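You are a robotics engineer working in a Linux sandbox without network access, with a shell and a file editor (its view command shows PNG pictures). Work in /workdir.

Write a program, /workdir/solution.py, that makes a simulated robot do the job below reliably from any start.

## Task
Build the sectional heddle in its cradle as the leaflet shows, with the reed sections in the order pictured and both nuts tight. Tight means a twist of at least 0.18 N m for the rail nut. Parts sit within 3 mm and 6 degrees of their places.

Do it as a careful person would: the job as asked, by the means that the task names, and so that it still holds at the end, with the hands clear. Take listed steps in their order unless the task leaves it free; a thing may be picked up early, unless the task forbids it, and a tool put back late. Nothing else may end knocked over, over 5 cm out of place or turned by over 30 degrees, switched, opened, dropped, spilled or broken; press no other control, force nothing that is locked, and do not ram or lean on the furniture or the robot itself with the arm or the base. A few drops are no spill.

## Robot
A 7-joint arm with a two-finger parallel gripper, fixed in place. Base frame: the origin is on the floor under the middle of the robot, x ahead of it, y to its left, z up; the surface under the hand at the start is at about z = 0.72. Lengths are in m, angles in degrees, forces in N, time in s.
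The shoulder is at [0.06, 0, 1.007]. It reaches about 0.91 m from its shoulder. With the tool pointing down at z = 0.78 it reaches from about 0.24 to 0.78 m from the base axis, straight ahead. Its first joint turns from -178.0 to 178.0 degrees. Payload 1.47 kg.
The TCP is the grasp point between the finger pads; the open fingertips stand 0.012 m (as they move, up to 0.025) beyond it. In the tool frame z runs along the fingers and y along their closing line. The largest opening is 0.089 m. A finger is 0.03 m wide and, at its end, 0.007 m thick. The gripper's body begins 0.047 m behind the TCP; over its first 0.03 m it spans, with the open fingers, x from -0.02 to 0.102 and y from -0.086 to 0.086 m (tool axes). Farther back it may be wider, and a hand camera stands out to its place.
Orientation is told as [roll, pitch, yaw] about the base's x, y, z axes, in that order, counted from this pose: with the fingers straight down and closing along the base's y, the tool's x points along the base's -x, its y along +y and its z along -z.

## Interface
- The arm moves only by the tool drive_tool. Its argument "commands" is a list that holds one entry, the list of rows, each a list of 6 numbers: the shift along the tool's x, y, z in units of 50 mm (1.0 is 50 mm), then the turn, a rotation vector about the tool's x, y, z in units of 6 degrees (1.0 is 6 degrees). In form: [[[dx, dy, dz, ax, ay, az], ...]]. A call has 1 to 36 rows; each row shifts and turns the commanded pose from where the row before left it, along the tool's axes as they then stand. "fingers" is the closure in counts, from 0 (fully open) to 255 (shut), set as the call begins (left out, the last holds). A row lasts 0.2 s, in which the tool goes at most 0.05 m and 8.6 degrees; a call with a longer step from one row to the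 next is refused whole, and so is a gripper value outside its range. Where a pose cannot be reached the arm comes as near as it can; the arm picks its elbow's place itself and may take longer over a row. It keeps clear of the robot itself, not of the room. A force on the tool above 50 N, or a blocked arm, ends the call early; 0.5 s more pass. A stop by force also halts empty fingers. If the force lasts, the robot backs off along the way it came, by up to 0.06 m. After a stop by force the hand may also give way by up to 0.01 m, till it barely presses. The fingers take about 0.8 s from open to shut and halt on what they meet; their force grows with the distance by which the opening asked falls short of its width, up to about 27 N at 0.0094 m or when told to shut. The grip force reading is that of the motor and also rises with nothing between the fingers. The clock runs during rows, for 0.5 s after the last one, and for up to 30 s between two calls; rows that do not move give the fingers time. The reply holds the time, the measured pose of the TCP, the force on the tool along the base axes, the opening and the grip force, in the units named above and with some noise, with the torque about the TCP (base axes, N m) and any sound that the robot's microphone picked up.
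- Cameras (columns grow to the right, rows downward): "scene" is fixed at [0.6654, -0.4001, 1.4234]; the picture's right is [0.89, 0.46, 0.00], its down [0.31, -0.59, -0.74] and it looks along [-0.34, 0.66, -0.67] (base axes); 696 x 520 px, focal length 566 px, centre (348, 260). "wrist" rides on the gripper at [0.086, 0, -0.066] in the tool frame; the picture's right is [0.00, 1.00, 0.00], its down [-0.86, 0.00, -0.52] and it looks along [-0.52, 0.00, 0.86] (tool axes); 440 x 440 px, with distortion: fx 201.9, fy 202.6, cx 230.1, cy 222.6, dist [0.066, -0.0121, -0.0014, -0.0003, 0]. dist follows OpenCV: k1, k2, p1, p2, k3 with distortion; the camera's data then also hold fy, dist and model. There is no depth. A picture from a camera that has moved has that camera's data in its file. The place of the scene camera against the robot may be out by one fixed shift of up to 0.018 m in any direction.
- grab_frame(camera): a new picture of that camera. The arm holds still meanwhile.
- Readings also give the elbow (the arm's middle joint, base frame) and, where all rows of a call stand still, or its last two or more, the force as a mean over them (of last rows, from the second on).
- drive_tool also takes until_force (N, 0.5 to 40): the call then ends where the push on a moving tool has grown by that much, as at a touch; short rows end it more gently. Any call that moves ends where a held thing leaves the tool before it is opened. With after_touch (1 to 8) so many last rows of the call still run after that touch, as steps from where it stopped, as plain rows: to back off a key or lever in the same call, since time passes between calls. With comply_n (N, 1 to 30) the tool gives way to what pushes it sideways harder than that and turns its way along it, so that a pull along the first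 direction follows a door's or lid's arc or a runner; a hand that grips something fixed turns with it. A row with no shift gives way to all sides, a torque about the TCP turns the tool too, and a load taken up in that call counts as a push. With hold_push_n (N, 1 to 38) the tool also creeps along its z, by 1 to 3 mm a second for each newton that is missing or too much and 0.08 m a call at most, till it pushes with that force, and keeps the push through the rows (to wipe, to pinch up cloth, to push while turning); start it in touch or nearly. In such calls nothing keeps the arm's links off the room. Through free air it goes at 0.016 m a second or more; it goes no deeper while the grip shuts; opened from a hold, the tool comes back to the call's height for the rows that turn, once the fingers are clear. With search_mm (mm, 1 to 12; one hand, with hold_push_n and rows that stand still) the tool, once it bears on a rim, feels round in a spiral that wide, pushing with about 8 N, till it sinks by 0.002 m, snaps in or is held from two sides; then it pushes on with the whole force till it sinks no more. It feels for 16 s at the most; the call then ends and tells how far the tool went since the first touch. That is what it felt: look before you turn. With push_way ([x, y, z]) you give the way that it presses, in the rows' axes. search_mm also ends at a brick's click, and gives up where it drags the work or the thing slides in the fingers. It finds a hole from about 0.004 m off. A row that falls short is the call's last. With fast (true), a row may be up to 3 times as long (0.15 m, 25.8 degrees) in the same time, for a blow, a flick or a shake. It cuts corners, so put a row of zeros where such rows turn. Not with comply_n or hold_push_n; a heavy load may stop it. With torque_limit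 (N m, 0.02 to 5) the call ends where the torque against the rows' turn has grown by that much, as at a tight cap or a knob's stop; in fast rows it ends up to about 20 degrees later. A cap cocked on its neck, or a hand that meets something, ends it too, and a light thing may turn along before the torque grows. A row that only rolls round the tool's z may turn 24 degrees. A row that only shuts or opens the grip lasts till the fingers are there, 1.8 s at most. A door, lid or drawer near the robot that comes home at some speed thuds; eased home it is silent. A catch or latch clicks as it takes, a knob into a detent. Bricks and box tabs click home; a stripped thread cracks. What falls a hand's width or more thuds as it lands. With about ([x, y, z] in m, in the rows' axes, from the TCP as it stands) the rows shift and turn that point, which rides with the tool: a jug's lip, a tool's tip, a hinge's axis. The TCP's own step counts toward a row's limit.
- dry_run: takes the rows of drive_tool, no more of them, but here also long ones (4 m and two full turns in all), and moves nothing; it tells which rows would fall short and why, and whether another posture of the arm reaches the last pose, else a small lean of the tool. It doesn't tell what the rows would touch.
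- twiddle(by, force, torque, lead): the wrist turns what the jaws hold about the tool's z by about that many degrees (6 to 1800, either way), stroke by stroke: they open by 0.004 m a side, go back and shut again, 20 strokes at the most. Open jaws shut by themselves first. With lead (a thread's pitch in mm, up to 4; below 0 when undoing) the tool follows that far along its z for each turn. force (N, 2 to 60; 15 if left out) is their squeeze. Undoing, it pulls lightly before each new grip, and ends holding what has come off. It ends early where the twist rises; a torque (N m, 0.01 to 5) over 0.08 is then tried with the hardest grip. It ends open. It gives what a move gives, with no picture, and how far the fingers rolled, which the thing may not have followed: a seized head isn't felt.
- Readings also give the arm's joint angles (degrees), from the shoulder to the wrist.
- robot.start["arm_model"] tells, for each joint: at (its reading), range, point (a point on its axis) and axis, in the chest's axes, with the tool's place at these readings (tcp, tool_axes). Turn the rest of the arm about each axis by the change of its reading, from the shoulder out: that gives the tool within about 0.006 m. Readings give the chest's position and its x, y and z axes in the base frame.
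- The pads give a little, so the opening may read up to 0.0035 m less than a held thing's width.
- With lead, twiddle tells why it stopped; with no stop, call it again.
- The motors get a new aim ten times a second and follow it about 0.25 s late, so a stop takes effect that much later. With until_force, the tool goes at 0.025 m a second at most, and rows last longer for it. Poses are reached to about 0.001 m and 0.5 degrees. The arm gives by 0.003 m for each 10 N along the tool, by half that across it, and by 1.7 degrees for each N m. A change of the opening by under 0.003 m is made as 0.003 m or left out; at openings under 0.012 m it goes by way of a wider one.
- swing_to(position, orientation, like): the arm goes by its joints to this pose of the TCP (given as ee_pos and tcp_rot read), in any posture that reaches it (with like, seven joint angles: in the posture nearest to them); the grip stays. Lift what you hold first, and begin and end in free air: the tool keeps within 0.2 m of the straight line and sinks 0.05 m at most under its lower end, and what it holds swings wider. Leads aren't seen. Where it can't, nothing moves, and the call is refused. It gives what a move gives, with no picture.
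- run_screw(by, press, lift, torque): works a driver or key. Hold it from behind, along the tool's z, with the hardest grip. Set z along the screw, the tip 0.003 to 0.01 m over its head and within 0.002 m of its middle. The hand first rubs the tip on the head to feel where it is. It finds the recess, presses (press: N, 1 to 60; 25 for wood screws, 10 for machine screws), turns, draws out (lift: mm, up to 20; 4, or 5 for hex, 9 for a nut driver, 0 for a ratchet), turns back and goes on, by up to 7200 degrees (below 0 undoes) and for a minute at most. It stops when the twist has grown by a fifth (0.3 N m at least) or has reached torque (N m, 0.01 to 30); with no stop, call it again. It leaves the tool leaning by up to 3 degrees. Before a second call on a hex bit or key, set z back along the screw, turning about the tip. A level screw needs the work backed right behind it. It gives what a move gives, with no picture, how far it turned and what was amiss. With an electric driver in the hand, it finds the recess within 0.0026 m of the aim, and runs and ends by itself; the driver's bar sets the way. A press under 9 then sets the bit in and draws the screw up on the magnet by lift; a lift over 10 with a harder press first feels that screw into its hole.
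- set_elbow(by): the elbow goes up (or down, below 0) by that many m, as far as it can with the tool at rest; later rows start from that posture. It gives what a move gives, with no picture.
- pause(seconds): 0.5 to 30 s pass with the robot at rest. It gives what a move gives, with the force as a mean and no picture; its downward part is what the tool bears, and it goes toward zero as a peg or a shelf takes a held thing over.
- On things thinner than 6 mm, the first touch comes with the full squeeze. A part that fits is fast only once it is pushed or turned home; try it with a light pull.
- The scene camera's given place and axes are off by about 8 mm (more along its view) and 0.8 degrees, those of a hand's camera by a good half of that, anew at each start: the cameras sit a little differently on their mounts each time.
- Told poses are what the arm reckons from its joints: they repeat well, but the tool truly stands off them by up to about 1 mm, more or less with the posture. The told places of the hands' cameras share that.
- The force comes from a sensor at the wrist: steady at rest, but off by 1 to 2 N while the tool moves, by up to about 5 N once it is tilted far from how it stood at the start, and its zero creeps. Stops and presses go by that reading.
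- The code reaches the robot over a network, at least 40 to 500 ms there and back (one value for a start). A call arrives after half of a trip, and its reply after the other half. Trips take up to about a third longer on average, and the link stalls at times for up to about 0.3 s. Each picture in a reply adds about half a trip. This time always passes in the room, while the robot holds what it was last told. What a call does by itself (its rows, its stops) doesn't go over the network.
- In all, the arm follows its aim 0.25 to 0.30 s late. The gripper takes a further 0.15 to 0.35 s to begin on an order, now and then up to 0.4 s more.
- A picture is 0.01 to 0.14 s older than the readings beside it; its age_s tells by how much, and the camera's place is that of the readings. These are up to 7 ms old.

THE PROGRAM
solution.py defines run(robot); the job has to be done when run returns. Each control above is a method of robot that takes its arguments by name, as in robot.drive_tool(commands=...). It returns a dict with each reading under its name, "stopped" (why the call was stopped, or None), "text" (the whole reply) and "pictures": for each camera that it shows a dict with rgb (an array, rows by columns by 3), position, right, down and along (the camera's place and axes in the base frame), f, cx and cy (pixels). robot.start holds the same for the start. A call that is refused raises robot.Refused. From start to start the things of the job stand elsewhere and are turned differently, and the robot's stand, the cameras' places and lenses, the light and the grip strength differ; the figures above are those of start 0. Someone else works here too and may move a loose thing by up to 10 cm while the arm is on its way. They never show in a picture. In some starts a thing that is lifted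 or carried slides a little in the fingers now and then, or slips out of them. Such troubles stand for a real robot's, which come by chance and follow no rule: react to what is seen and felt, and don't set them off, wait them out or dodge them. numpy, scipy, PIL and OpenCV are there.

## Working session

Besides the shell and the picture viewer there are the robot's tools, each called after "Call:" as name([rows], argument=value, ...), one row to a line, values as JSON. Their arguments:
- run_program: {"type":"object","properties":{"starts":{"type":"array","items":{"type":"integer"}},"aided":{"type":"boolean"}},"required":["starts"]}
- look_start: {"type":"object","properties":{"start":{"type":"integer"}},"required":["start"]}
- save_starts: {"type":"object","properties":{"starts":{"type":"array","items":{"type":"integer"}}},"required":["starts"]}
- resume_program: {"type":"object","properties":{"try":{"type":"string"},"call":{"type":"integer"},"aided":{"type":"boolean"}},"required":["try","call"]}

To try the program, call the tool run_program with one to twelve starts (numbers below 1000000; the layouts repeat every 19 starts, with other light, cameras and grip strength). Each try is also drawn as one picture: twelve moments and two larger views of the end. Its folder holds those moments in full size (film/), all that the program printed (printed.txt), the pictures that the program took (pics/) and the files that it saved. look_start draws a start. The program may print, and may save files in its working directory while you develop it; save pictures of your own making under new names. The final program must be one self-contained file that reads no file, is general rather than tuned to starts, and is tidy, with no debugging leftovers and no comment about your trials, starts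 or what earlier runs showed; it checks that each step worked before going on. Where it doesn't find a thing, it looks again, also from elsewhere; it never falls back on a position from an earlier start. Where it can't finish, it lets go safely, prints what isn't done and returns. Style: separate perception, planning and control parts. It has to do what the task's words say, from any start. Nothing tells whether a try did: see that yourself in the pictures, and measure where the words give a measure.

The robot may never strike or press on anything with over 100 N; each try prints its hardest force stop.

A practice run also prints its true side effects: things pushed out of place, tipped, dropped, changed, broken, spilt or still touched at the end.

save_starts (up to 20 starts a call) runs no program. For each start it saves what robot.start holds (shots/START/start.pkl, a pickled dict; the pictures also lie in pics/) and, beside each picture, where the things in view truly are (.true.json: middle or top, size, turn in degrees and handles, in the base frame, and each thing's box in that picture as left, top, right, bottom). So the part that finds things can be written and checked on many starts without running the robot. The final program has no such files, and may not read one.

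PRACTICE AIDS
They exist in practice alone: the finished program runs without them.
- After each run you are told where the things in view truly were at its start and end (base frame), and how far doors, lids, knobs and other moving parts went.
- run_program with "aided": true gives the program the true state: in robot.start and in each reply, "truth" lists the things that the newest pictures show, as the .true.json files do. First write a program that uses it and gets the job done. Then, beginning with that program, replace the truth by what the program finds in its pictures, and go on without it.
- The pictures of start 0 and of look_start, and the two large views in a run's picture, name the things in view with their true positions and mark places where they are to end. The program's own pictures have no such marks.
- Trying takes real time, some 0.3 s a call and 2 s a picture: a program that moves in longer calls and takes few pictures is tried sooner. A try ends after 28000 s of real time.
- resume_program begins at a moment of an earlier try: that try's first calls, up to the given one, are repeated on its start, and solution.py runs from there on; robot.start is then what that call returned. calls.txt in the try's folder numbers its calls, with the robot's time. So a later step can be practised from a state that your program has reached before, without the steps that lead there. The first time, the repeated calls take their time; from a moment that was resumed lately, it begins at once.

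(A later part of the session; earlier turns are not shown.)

```bash
cd /workdir && ls && wc -l src/*.py && cat src/g_job.py
```

```text
dev
pics
runs
shots
solution.py
src
src_v1
src_v2
src_v3
src_v4
src_v5
src_v6
src_v7
start0
v
   135 src/a_head.py
   288 src/b_models.py
   451 src/c_vision.py
   407 src/d_scene.py
   562 src/e_plan.py
   454 src/f_control.py
   129 src/g_job.py
  2426 total


# ======================================================================================
# The job
# ======================================================================================

SURVEYS, MISSES, STEPS = 16, 7, 50


class Builder:
    def __init__(self, robot):
        self.arm = Arm(robot)
        self.bench = self.planner = self.handler = None

    def find_cradle(self):
        """Spots the cradle from the room's camera, or else from the hand at several bearings."""
        arm = self.arm
        cradle = spot_cradle(View(arm.robot.start["pictures"]["scene"], arm.room_camera, arm.gap, arm.pose))
        for bearing in 50, 0, -50, -100, 100:
            if cradle is None:
                arm.swing(lookout_pose(bearing * DEG))
                cradle = next((x for x in map(spot_cradle, (arm.look_from_room(), arm.look())) if x is not None), None)
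        if cradle is None:
            raise Setback("the cradle is not in sight")
        self.bench = Bench(cradle)
        self.planner = Planner(arm.kinematics, self.bench)
        self.handler = Handler(arm, self.bench, self.planner)

    def survey(self, variant):
        """Looks the table over, from other places for each variant, and takes stock. A part that several
        searches do not find may lie under another one, so the work then goes on as far as it can."""
        if not self.bench or not self.bench.shaped(CRADLE):
            self.find_cradle()
        poses = survey_poses(self.bench.origin, variant)
        self.arm.swing(poses[0])
        self.bench.take_stock(self.handler.tour(poses))
        print("survey", len(REC.log), untwist(self.arm.hand_camera.error) / U)  # DEV
        print([(part.name, *(untwist(inv(self.bench.origin) @ part.pose) / U)[[0, 1, 2]].round().astype(int).tolist(), round(float(getattr(part, "share", 0)), 2), *np.round(part.tint if part.shape is REED else []).astype(int).tolist()) for part in self.bench.parts])  # DEV
        missing = self.bench.missing()
        if 0 < self.bench.misses < 4 or {"cradle", "leaflet"} & set(missing):
            raise Setback("not found: " + ", ".join(missing))

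    def carry_out(self, plan):
        print("   grip", plan.part.name, round(heading(inv(self.bench.origin) @ plan.part.pose @ plan.grip.tool) / DEG), round(heading(plan.turned @ plan.grip.tool) / DEG), round(plan.grip.tilt / DEG), plan.grip.tool[:3, 3] / MM, "to", untwist(inv(self.bench.origin) @ plan.seat.pose) / U)  # DEV
        if plan.seat.guided and plan.part.shape is GROOVED_RAIL:
            self.handler.size_up(plan)
        self.handler.pick(plan.part, plan.grip)
        self.handler.place(plan)
        if plan.seat.guided and plan.grip in STRAIGHT_NUT_GRIPS:
            self.handler.screw(plan.part, plan.seat, plan.grip)
        self.handler.withdraw(plan.part, plan.grip)

    def stage_nuts(self):
        """Moves nuts that could not be gripped straight at the end to where they can."""
        for nut in self.bench.loose("nut"):
            plan = self.planner.awkward(nut) and self.planner.relocation(nut, self.arm.aim)
            if plan:
                print("relocating", len(REC.log), plan.seat.on_base[:2, 3])  # DEV
                self.carry_out(plan)

    def fill(self, seat):
        """Takes one step toward filling the seat. A part that has fallen is seen to before its twin."""
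        self.stage_nuts()
        print(seat.name, self.arm.reply["time"], len(REC.log))  # DEV
        parts = self.bench.loose(seat.name)
        for part in sorted(parts, key=lambda part: (part.standing, distance(part.pose, seat.pose))):
            print("fallen", untwist(inv(self.bench.origin) @ part.pose) / U) if not part.standing else None  # DEV
            step = self.planner.next_step(part, seat, self.arm.aim)
            if isinstance(step, Drag):
                print("drag", step.way @ self.bench.origin[:3, :3] / MM)  # DEV
                self.handler.drag(step)
                raise Setback(f"the {part.name} had to be dragged clear")
            if isinstance(step, Fork):
                self.handler.tip(step)
                raise Setback(f"the {part.name} had to be stood up")
            if step:
                return self.carry_out(step)
        raise Setback(f"no way was found to bring the {seat.name} to its place")

    def tighten(self, nut, seat):
        """Finishes a nut that is on its stud already."""
        grip = next(self.planner.usable(STRAIGHT_NUT_GRIPS, nut.pose, self.planner.terrain(nut)), [None])[0]
        if not grip:
            raise Setback("no way was found to grip the nut on its stud")
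        self.handler.reach(nut, grip)
        self.handler.screw(nut, seat, grip)
        self.handler.withdraw(nut, grip)

    def undone(self):
        """The empty seats in the leaflet's order, then those with a slack nut; each with what sits there."""
        pairs = [(seat, self.bench.occupant(seat)) for seat in self.bench.seats()]
        return ([(seat, part) for seat, part in pairs if not part]
                + [(seat, part) for seat, part in pairs if part and part.shape is NUT and not part.tight])

    def inspect(self):
        """The names of the heddle's parts that a last look does not bear out."""
        views = self.handler.tour(inspection_poses(self.bench.origin))
        self.arm.rise(80 * MM)
        return [seat.name for seat in self.bench.seats() if not self.bench.bears_out(seat, views)]

    def build(self):
        """Works through the seats step by step. The table is surveyed at first and after each setback."""
        surveys, informed = 0, False
        for _ in range(STEPS):
            try:
                if not informed:
                    surveys += 1
                    self.survey(surveys - 1)
                    informed = True
                if not self.undone():
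                    doubts = ", ".join(self.inspect())
                    print(f"Fitted, but not borne out: {doubts}." if doubts else "The heddle is built and tight.")
                    return
                seat, part = self.undone()[0]
                self.tighten(part, seat) if part else self.fill(seat)
            except Setback as setback:
                print(f"Setback: {setback}.")
                print(len(REC.log))  # DEV
                informed = False
                if self.handler:
                    self.handler.let_go()
                if surveys == SURVEYS or (self.bench and self.bench.misses == MISSES):
                    break
        names = [seat.name for seat, _ in self.undone()] if self.bench and self.bench.seats() else ["everything"]
        print("Not done:", ", ".join(names) or "the last check")


def run(robot):
    Builder(robot).build()
```

```bash
cd /workdir && cat src/a_head.py src/f_control.py
```

```text
"""Builds the sectional heddle in its cradle, following the leaflet.

The file has five parts: geometry, part models, perception, planning and control; the job itself
comes last. Lengths are in metres and poses are 4 x 4 matrices in the robot's base frame.
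"""
import collections
import contextlib
import functools
import itertools

import cv2
import numpy as np
from scipy import fft, ndimage
from scipy.optimize import least_squares, linear_sum_assignment
from scipy.spatial import ConvexHull, cKDTree
from scipy.spatial.transform import Rotation

MM = 0.001
DEG = np.pi / 180
inv = np.linalg.inv
norm = np.linalg.norm


# ======================================================================================
# Geometry
# ======================================================================================

def frame(axes=None, origin=(0, 0, 0)):
    pose = np.eye(4)
    if axes is not None:
        pose[:3, :3] = axes
    pose[:3, 3] = origin
    return pose


def shift(x=0.0, y=0.0, z=0.0):
    return frame(origin=(x, y, z))


def turn(axis, angle):
    return frame(Rotation.from_euler(axis, angle).as_matrix())


def twist(vector):
    """The pose for a shift and a rotation vector."""
    return frame(Rotation.from_rotvec(vector[3:]).as_matrix(), vector[:3])


def untwist(pose):
    return np.r_[pose[:3, 3], Rotation.from_matrix(pose[:3, :3]).as_rotvec()]


def moved(pose, points):
    return np.asarray(points) @ pose[:3, :3].T + pose[:3, 3]


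def unit(vectors):
    return vectors / np.maximum(norm(vectors, axis=-1, keepdims=True), 1e-12)


def wrap(angle):
    return (angle + np.pi) % (2 * np.pi) - np.pi


def heading(pose):
    return np.arctan2(pose[1, 0], pose[0, 0])


def lean(pose):
    return np.arccos(np.clip(pose[2, 2], -1, 1))


def upright(x, y, z, yaw=0.0):
    return shift(x, y, z) @ turn("z", yaw)


def levelled(pose):
    return upright(*pose[:3, 3], heading(pose))


def distance(a, b):
    return norm(a[:3, 3] - b[:3, 3])


def dome(step):
    """Turns that point the x axis level or upward, spread evenly."""
    return [turn("z", yaw) @ turn("y", -rise) for rise in np.arange(0, np.pi / 2 + 1e-6, step)
            for yaw in np.linspace(0, 2 * np.pi, int(2 * np.pi * np.cos(rise) / step) + 1, False)]


class Solid:
    """A convex body, given by its corners."""

    def __init__(self, corners):
        self.corners = np.array(corners, float)
        hull = ConvexHull(self.corners)
        self.planes = np.unique(hull.equations.round(7), axis=0)
        self.middle, self.volume = self.corners.mean(0), hull.volume
        self.radius = norm(self.corners - self.middle, axis=1).max()

    def clearance(self, points):
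        return (points @ self.planes[:, :3].T + self.planes[:, 3]).max(1)

    def hides(self, points, eye, margin):
        """Which of the points the body, grown by the margin, hides from the eye."""
        start = points @ self.planes[:, :3].T + self.planes[:, 3] - margin
        slope = (eye - points) @ self.planes[:, :3].T
        crossing = -start / np.where(np.abs(slope) < 1e-12, 1e-12, slope)
        enter = np.where(slope < 0, crossing, 0).max(1)
        leave = np.where(slope >= 0, crossing, 1).min(1)
        return np.maximum(enter, 0) < np.minimum(leave, 1)

    def skin(self, spacing=5 * MM):
        """Points along all lines between the corners."""
        lines = [np.linspace(a, b, int(norm(b - a) / spacing) + 2)
                 for a, b in itertools.combinations(self.corners, 2)]
        return np.vstack(lines)

    def cloud(self, spacing=5 * MM):
        """Points all over the body's surface."""
        bounds = zip(self.corners.min(0), self.corners.max(0))
        ranges = [np.linspace(a, b, int((b - a) / spacing) + 2) for a, b in bounds]
        grid = np.stack(np.meshgrid(*ranges), -1).reshape(-1, 3)
        depth = self.clearance(grid)
        return np.vstack([grid[(depth < 1e-6) & (depth > -spacing)], self.skin(spacing)])


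def block(xs, ys, zs):
    return list(itertools.product(xs, ys, zs))


def span(half, middle=0.0):
    return middle - half, middle + half




# ======================================================================================
# Control: the arm
# ======================================================================================

STROKE = 110 * DEG


class Setback(Exception):
    """A step did not work out and has to be tried afresh."""


class Arm:
    """Moves the hand in base coordinates and takes pictures."""

    def __init__(self, robot):
        self.robot, self.reply = robot, robot.start
        self.kinematics = Kinematics(robot.start)
        self.hand_camera, self.room_camera = Camera(True), Camera(False)
        self.aim, self.held_width = self.pose, None

    @property
    def pose(self):
        axes = Rotation.from_euler("xyz", self.reply["tcp_rot"], degrees=True).as_matrix()
        return frame(axes @ TOOL_DOWN[:3, :3], self.reply["ee_pos"])

    @property
    def gap(self):
        return float(np.clip(self.reply["finger_gap"], 0, FULL_OPENING))

    @property
    def force(self):
        return np.array(self.reply["wrist_force"])

    @property
    def torque(self):
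        return np.array(self.reply["ft_torque"])

    @property
    def holding(self):
        return self.held_width is not None and abs(self.gap - self.held_width) < 3.5 * MM

    def call(self, control, **arguments):
        try:
            return control(**arguments)
        except self.robot.Refused as refusal:
            raise Setback(f"a call was refused ({refusal})") from None

    def drive(self, rows, **options):
        """One call. Tells whether it was stopped, and raises if that was not asked for or the load is gone."""
        self.reply = self.call(self.robot.drive_tool, commands=[np.round(rows, 6).tolist()], **options)
        stopped = self.reply["stopped"]
        if self.held_width and not self.holding:
            self.aim = self.pose
            raise Setback("the part is not in the fingers")
        if stopped and not {"until_force", "hold_push_n", "torque_limit"} & set(options):
            self.aim = self.pose
            raise Setback(f"the move ended early ({stopped})")
        if not options and norm(self.force) > 15:
            self.aim = self.pose
            raise Setback("the hand presses on something")
        return bool(stopped)

    def follow(self, path, rest=0, **options):
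        """Drives through the poses, one a row, then stands for some rows. Tells whether a touch ended it."""
        path = list(path)
        path += [path[-1] if path else self.aim] * rest
        while path:
            chunk, path = path[:36], path[36:]
            touched = self.drive([untwist(inv(a) @ b) / spreads(50, 50, 50, 6, 6, 6)
                                  for a, b in zip([self.aim] + chunk, chunk)], **options)
            start, self.aim = self.aim, chunk[-1]
            if touched:
                way = unit(self.aim[:3, 3] - start[:3, 3])
                self.aim = shift(*(way * (way @ (self.pose - self.aim)[:3, 3]))) @ self.aim
            miss = untwist(inv(self.aim) @ self.pose)
            if norm(miss[:3]) > 6 * MM or norm(miss[3:]) > 2.5 * DEG:
                self.aim = self.pose
                if not options:
                    raise Setback("the arm falls short of its aim")
            if touched:
                return True
            path = [self.aim @ inv(chunk[-1]) @ pose for pose in path]
        return False

    def spin_to(self, target):
        """About what turn round the vertical leads to the target, the way that the last joint allows."""
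        joints = self.kinematics.solve(target)
        if joints is None or distance(self.aim, target) + norm(turning(self.aim, target, 0)) * 0.1 < 0.03:
            return 0.0
        return self.kinematics.spin(np.array(self.reply["joint angles"]) * DEG, joints)

    def move(self, target, step=0.01, rest=0):
        self.follow(line(self.aim, target, step), rest)

    def rise(self, height, rest=0):
        self.move(shift(z=height) @ self.aim, 0.015, rest)

    def feel(self, targets, force, rest=0):
        """Slow straight moves that end at a touch. Tells whether they did."""
        path = []
        for start, end in zip([self.aim] + targets, targets):
            count = int(np.ceil(distance(start, end) / (5 * MM)))
            path += poses_along(start, end, np.arange(1, count + 1) / count)
        return self.follow(path, rest, until_force=force)

    def sink(self, depth, force, rest=0):
        return self.feel([shift(z=-depth) @ self.aim], force, rest)

    def open(self, gap):
        counts = np.interp(gap / MM, [0, 18.8, 29.6, 36.8, 54, 71.6, 88.8], [255, 200, 170, 150, 100, 50, 0])
        self.held_width = None
        self.follow([], 3, fingers=int(round(counts)))

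    def close(self, width):
        self.held_width = width
        self.follow([], 5, fingers=255)

    def twiddle(self, torque, pitch):
        """Turns a nut down its thread for a while, stroke by stroke."""
        self.held_width = None
        self.reply = self.call(self.robot.twiddle, by=1800, force=15, torque=torque, lead=pitch / MM)
        self.aim = self.pose

    def roll(self, angle, rows, **options):
        return self.follow([self.aim @ turn("z", angle * (k + 1) / rows) for k in range(rows)], **options)

    def wring(self, width, torque, rows):
        """One clockwise stroke with the hardest grip. Tells whether the torque was reached."""
        back = -(STROKE / 2 + self.reply["joint angles"][6] * DEG)
        self.roll(back, 1 + int(abs(back) / (20 * DEG)), rest=2)
        self.close(width)
        reached = self.roll(STROKE, rows, torque_limit=torque)
        self.open(width + 12 * MM)
        self.aim = self.pose
        return reached

    def swing(self, target):
        """Rises, goes to a pose high over the table and arrives with the elbow up and the wrist bent down."""
        target = self.kinematics.drawn_in(shift(z=CRUISE_HEIGHT - target[2, 3]) @ target)
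        joints = self.kinematics.solve(target)
        angles = Rotation.from_matrix(target[:3, :3] @ TOOL_DOWN[:3, :3].T).as_euler("xyz", degrees=True)
        with contextlib.suppress(Setback):
            self.move(self.kinematics.drawn_in(shift(z=max(0, CRUISE_HEIGHT - self.aim[2, 3])) @ self.aim), 0.015)
        if abs(bearing_of(target) - bearing_of(self.aim)) > 90 * DEG:
            self.swing(lookout_pose((bearing_of(target) + bearing_of(self.aim)) / 2))
        with contextlib.suppress(self.robot.Refused):
            if joints is not None:
                self.reply = self.robot.swing_to(position=target[:3, 3].tolist(), orientation=angles.tolist(),
                                                 like=(joints / DEG).tolist())
                self.aim = self.pose
        self.follow(line(self.aim, target, 0.03, self.spin_to(target)), 1)

    def raise_elbow(self):
        """The elbow wanders sideways over many moves; this puts it back on top."""
        if abs(self.reply["joint angles"][2]) > 30:
            print("   elbow", self.reply["joint angles"], self.reply["elbow"], self.reply["ee_pos"])  # DEV
            with contextlib.suppress(self.robot.Refused):
                self.reply = self.robot.set_elbow(by=0.3)
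            print("   elbow", self.reply["joint angles"], self.reply["elbow"], self.reply["ee_pos"], self.reply["time"])  # DEV

    def picture(self, camera):
        return self.call(self.robot.grab_frame, camera=camera)["pictures"][camera]

    def look(self):
        """A picture from the hand. The moves that follow are reckoned from the pose that it tells."""
        view = View(self.picture("wrist"), self.hand_camera, self.gap)
        self.aim = view.tool
        return view

    def look_from_room(self):
        return View(self.picture("scene"), self.room_camera, self.gap, self.pose)


# ======================================================================================
# Control: handling the parts
# ======================================================================================

HOVER, DRAG_FORCE = 3.5 * MM, 4
TIGHT_TORQUE, AMPLE_TORQUE, THREAD_PITCH = 0.18, 0.23, 1 * MM
NUDGES = [(0, 0, 0), (0, 0, 0), (1, 0, 0), (-1, 0, 0), (0, 1, 0), (0, -1, 0), (0, 0, 1), (0, 0, -1),
          (1, 1, 0), (-1, -1, 0), (1, -1, 0), (-1, 1, 0), (2, 0, 0), (-2, 0, 0)]


class Handler:
    """Picks parts up and fits them to their seats, by sight and by touch."""

    def __init__(self, arm, bench, planner):
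        self.arm, self.bench, self.planner = arm, bench, planner
        self.hold = self.way_back = None

    def travel(self, target, rest=4):
        """Goes over all things to the target, or to a pose straight above it."""
        arm, step = self.arm, 0.025 if self.hold else 0.033
        cloud = hand_cloud(round(arm.gap + 1 * MM, 3))
        if self.hold:
            cloud = np.vstack([cloud, moved(self.hold.part.pose, self.hold.part.shape.cloud) + (0, 0, 5 * MM)])
        arm.follow(self.planner.terrain().route(arm.aim, target, step, arm.spin_to(target), cloud), rest)

    def tour(self, poses):
        """Takes a picture from each pose, or from as near to it as the arm gets."""
        views = []
        for pose in poses:
            self.travel(self.arm.kinematics.drawn_in(pose), rest=5)
            self.arm.raise_elbow()
            views.append(self.arm.look())
        return views

    def watch(self):
        view = self.arm.look()
        self.hold.update(view, self.bench.parts)
        return view

    def size_up(self, plan):
        """Looks at a seat that the held part will hide, from where the hand will bring it."""
        self.arm.open(FULL_OPENING)
        pose = plan.seat.pose @ shift(z=plan.seat.guided + 15 * MM) @ plan.turned @ plan.grip.tool
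        if not self.bench.confirm(plan.seat.base, self.tour([pose]), AT_KNOWN_HEIGHT):
            raise Setback(f"the {plan.seat.base.name} is not where it was")

    def approach(self, part, grip):
        """Goes near the grip's pose on a part and, if that is loose, checks its place from there."""
        overlap = self.planner.terrain().overlap(moved(self.arm.aim, grip.cloud), 4 * MM)
        if overlap > 0:
            self.arm.rise(overlap)
        self.arm.open(grip.opening)
        back = way_in(part.pose @ grip.tool)
        self.travel(shift(*back * 45 * MM) @ part.pose @ grip.tool)
        self.arm.raise_elbow()
        view = self.arm.look()
        if part in self.bench.loose() and not self.bench.confirm(part, [view], AT_KNOWN_HEIGHT):
            self.bench.parts.remove(part)
            raise Setback(f"the {part.name} is not where it was")
        near = shift(*back * 35 * MM) @ part.pose @ grip.tool
        self.arm.move(shift(z=max(0, self.arm.aim[2, 3] - near[2, 3] - 10 * MM)) @ near)
        return near

    def reach(self, part, grip):
        """Brings the open fingers round a part and closes them. A grip that fails is not tried again."""
        near, target = self.approach(part, grip), part.pose @ grip.tool
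        try:
            if self.arm.feel([near, target], 6):
                if distance(self.arm.aim, target) > 2 * MM:
                    raise Setback(f"the fingers met something on the way to the {part.name}")
                self.arm.rise(1.5 * MM)
            self.arm.close(grip.width)
        except Setback:
            self.planner.failed_poses.append(target)
            self.bench.parts.remove(part)
            raise

    def pick(self, part, grip):
        arm = self.arm
        self.reach(part, grip)
        cradle, socket = self.bench.shaped(CRADLE)[0], {REED: TENON, POST: PEG_HEIGHT}.get(part.shape, 0.0)
        home = Seat(part.name, part.shape, cradle, inv(cradle.pose) @ part.pose, socket * part.standing)
        self.way_back = Plan(part, grip, home, np.eye(4), np.eye(4))
        if home.guided and part.shape is POST:
            self.bench.parts.append(Part("peg", PEG, part.pose))
        view = arm.look()
        print("   closed", arm.gap, untwist(inv(part.pose @ grip.tool) @ view.tool) / U)  # DEV
        self.hold = Hold(part, grip, view.tool)
        self.hold.update(view, self.bench.parts)
        arm.rise(30 * MM, 3)
        self.watch()

    def aim(self, plan, offset, tolerance):
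        """Looks and corrects till the held part is at this offset from its seat."""
        swivel = np.clip(tolerance / plan.part.shape.ends.max(), 0.15 * DEG, 0.6 * DEG)
        for gain in 1.0, 0.7, 0.7, 0.7, 0.7, None:
            view = self.watch()
            self.bench.confirm(plan.seat.base, [view], NEARLY_KNOWN)
            miss = untwist(inv(offset) @ plan.offset_at(view.tool))
            print("   miss", miss / U)  # DEV
            miss[3:] *= np.abs(miss[3:]) > [0.7 * DEG, max(swivel, 0.4 * DEG), swivel]
            if gain is None or (norm(miss[:2]) < tolerance and abs(miss[2]) < 3 * tolerance and not miss[3:].any()):
                return
            place = plan.seat.pose @ offset
            self.arm.move(place @ inv(twist(gain * miss)) @ inv(place) @ view.tool, rest=2)

    def heights_left(self, plan):
        """How far the two ends of the held part are above its seat."""
        offset = plan.offset_at(self.watch().tool)
        print("   left", untwist(offset) / U, self.arm.reply["wrist_force"], self.arm.reply["ft_torque"])  # DEV
        return moved(offset, plan.part.shape.ends)[:, 2]

    def bring(self, plan):
        """Carries the held part to just over its seat. A long part keeps higher, as its ends may droop."""
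        arm, height = self.arm, plan.seat.guided + 12 * MM + 0.09 * plan.part.shape.ends.max()
        self.travel(plan.tool_at(plan.aside @ shift(z=height)))
        reached = plan.offset_at(arm.aim)[2, 3]
        if reached > height + 20 * MM:
            self.aim(plan, plan.aside @ shift(z=reached), 1.5 * MM)
            arm.feel([plan.tool_at(plan.aside @ shift(z=height))], 5, rest=2)
        base, views = plan.seat.base, [self.watch()]
        if not self.bench.confirm(base, views, AT_KNOWN_HEIGHT) and plan is not self.way_back:
            if 0 < support(base, views, self.bench.parts) < 0.6 * BORNE_OUT:
                self.bench.parts.remove(base)
                raise Setback(f"the {base.name} is not in its place")
        arm.move(plan.tool_at(shift(z=height - 5 * MM)))
        arm.move(plan.tool_at(shift(z=plan.seat.guided + HOVER)), rest=2)

    def pass_rim(self, plan):
        """Tells whether the held part sinks past the rim of its seat. A rail that lands on it with one end
        would swivel in the fingers, so it goes in small steps, and the wrist feels for the twist."""
        arm, torque, steps = self.arm, self.arm.torque, 5 if plan.part.shape in RAILS else 1
        for _ in range(steps):
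            touched = arm.sink((HOVER + 8 * MM) / steps, 5, rest=1)
            print("   rim", (arm.torque - torque) @ arm.aim[:3, :3], arm.force) if steps > 1 else None  # DEV
            if plan.part.shape in RAILS and norm(arm.torque - torque) > 0.22:
                return False
            if touched:
                break
        return self.heights_left(plan).max() < plan.seat.guided - 4 * MM

    def press_home(self, plan):
        """Tells the height left, or None if the held part is held up; a nut goes as far as its thread.
        A cocked rail jams, so its higher end is brought down first. Slides along a part and the droop of its
        ends are hard to see, so one that is well in and goes no further is taken to be home."""
        arm, shape = self.arm, plan.part.shape
        for force in 6, 12, 20:
            offset = plan.offset_at(arm.aim)
            left = moved(offset, shape.ends)[:, 2]
            if shape in RAILS and np.ptp(left) > 4 * MM:
                arm.move(plan.tool_at(upright(*offset[:2, 3], left.min() + 1 * MM, heading(offset))), 3 * MM)
            arm.sink(left.max() + 5 * MM, force)
            height = self.heights_left(plan).max()
            if shape is NUT:
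                return height
            if height < (2 * MM if force == 6 else 9 * MM if shape is REED else 4.5 * MM):
                return 0.0
        return None

    def draw_off(self, plan, weight):
        """Lifts the held part off its seat, bit by bit so as not to take the heddle along."""
        arm = self.arm
        while (height := plan.seat.guided + HOVER - plan.offset_at(arm.aim)[2, 3]) > 1 * MM:
            arm.rise(min(height, 6 * MM), 3)
            print("   drawn off", weight, self.arm.force)  # DEV
            if -arm.force[2] > weight + 1.5:
                self.way_back = None
                raise Setback(f"the {plan.part.name} is stuck in its seat")

    def insert(self, plan):
        """Fits the held part and tells the height left. Where it is held up, it tries a little aside."""
        self.bring(plan)
        for x, y, swivel in np.array(NUDGES) * (1.8 * MM if plan.part.shape is REED else 1.1 * MM):
            self.aim(plan, upright(x, y, plan.seat.guided + HOVER, swivel / STUD_X), 0.6 * MM)
            weight = -self.arm.force[2]
            left = self.press_home(plan) if self.pass_rim(plan) else None
            if left is not None:
                return left
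            self.draw_off(plan, weight)
        raise Setback(f"the {plan.part.name} does not go in")

    def set_down(self, plan):
        """Lowers the held part on a spot that does not guide it. Tells the height left."""
        self.travel(shift(z=25 * MM) @ plan.tool_at())
        self.watch()
        self.arm.move(shift(z=max(20 * MM, self.arm.aim[2, 3] - plan.tool_at()[2, 3])) @ plan.tool_at())
        self.arm.feel([shift(z=-5 * MM) @ plan.tool_at()], 4)
        self.arm.rise(1 * MM)
        return 0.0

    def place(self, plan):
        left = self.insert(plan) if plan.seat.guided else self.set_down(plan)
        plan.part.pose, plan.part.held = shift(z=left) @ plan.seat.pose, False
        self.hold = None

    def drag(self, drag):
        """Presses lightly on a part and takes it along. It has to be found anew afterwards."""
        arm, part = self.arm, drag.part
        near = self.approach(part, drag)
        arm.feel([near, shift(z=-6 * MM) @ part.pose @ drag.tool], DRAG_FORCE)
        self.bench.parts.remove(part)
        arm.follow(line(arm.aim, shift(*drag.way) @ arm.aim, 2.5 * MM),
                   hold_push_n=DRAG_FORCE, push_way=(-arm.aim[2, :3]).tolist())
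        arm.aim = arm.pose
        arm.rise(40 * MM)

    def tip(self, fork):
        """Stands the studded rail up by a stud, and draws that end back from what it has toppled off.
        It has to be found anew afterwards."""
        arm, rail = self.arm, fork.part
        near = self.approach(rail, fork)
        *rolling, drawn_back = [rail.pose @ tool for tool in fork.tools]
        self.planner.failed_poses.append(rolling[0])
        self.bench.parts.remove(rail)
        if not arm.feel([near, *rolling], 8):
            arm.close(2 * STUD_RADIUS)
            arm.feel([drawn_back], 8)
            arm.sink(25 * MM, 4)
            arm.open(fork.opening)
        arm.move(shift(*way_in(arm.aim) * 80 * MM) @ arm.aim)

    def withdraw(self, part, grip):
        """Lets go, backs off and checks that the part has stayed, unless it was felt to be tight."""
        self.bench.parts.remove(part)
        self.arm.open(grip.opening)
        for rise in 45 * MM, 30 * MM:
            self.arm.rise(rise, 3)
            if self.bench.shows(part, [self.arm.look()]) or part.tight:
                return self.bench.parts.append(part)
        raise Setback(f"the {part.name} did not stay in place")

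    def wring_tight(self, grip):
        """Tells whether the nut is felt to be tight. Weak fingers slip short of the ample torque, but each
        further slow stroke still adds to the margin."""
        if not any(self.arm.wring(grip.width, TIGHT_TORQUE, 14) for _ in range(10)):
            return False
        for _ in range(10):
            if self.arm.wring(grip.width, AMPLE_TORQUE, 36):
                break
        return True

    def screw(self, nut, seat, grip):
        """Turns the nut between the fingers down till it is tight. Where the picture does not tell its height
        the fingers find out whether it is still there."""
        arm = self.arm
        for _ in range(6):
            arm.twiddle(AMPLE_TORQUE, THREAD_PITCH)
            print("   twiddle", arm.reply["fingers rolled"], arm.reply["strokes"])  # DEV
            nut.pose = seat.pose @ shift(z=1.5 * MM)
            if not self.bench.confirm(nut, [arm.look()], ON_THREAD):
                nut.pose = seat.pose
            print("   nut at", untwist(inv(seat.pose) @ nut.pose) / U, untwist(inv(seat.pose) @ arm.aim @ inv(grip.tool)) / U)  # DEV
            height = max(0.0, (inv(seat.pose) @ nut.pose)[2, 3])
            nut.pose = seat.pose @ shift(z=height)
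            place = upright(*nut.pose[:3, 3], heading(arm.aim) - heading(grip.tool))
            arm.move(shift(z=1.5 * MM) @ place @ grip.tool, rest=2)
            if height < 1.5 * MM and self.wring_tight(grip):
                nut.pose, nut.tight = seat.pose, True
                return
        raise Setback("the nut does not get tight")

    def let_go(self):
        """Puts a part that is still held back where it came from, or else lowers it, and frees the hand."""
        arm = self.arm
        if self.hold and arm.holding and self.way_back:
            with contextlib.suppress(Setback):
                arm.rise(15 * MM, 3)
            with contextlib.suppress(Setback):
                self.watch()
                self.place(self.way_back)
        with contextlib.suppress(Setback):
            if self.hold and arm.holding:
                arm.sink(0.2, 5)
        if self.hold:
            self.bench.parts.remove(self.hold.part)
        self.hold = None
        with contextlib.suppress(Setback):
            arm.open(min(max(arm.gap, arm.held_width or 0) + 12 * MM * bool(arm.held_width), FULL_OPENING))
            arm.rise(max(0.0, self.bench.origin[2, 3] + 0.19 - arm.aim[2, 3]))
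```

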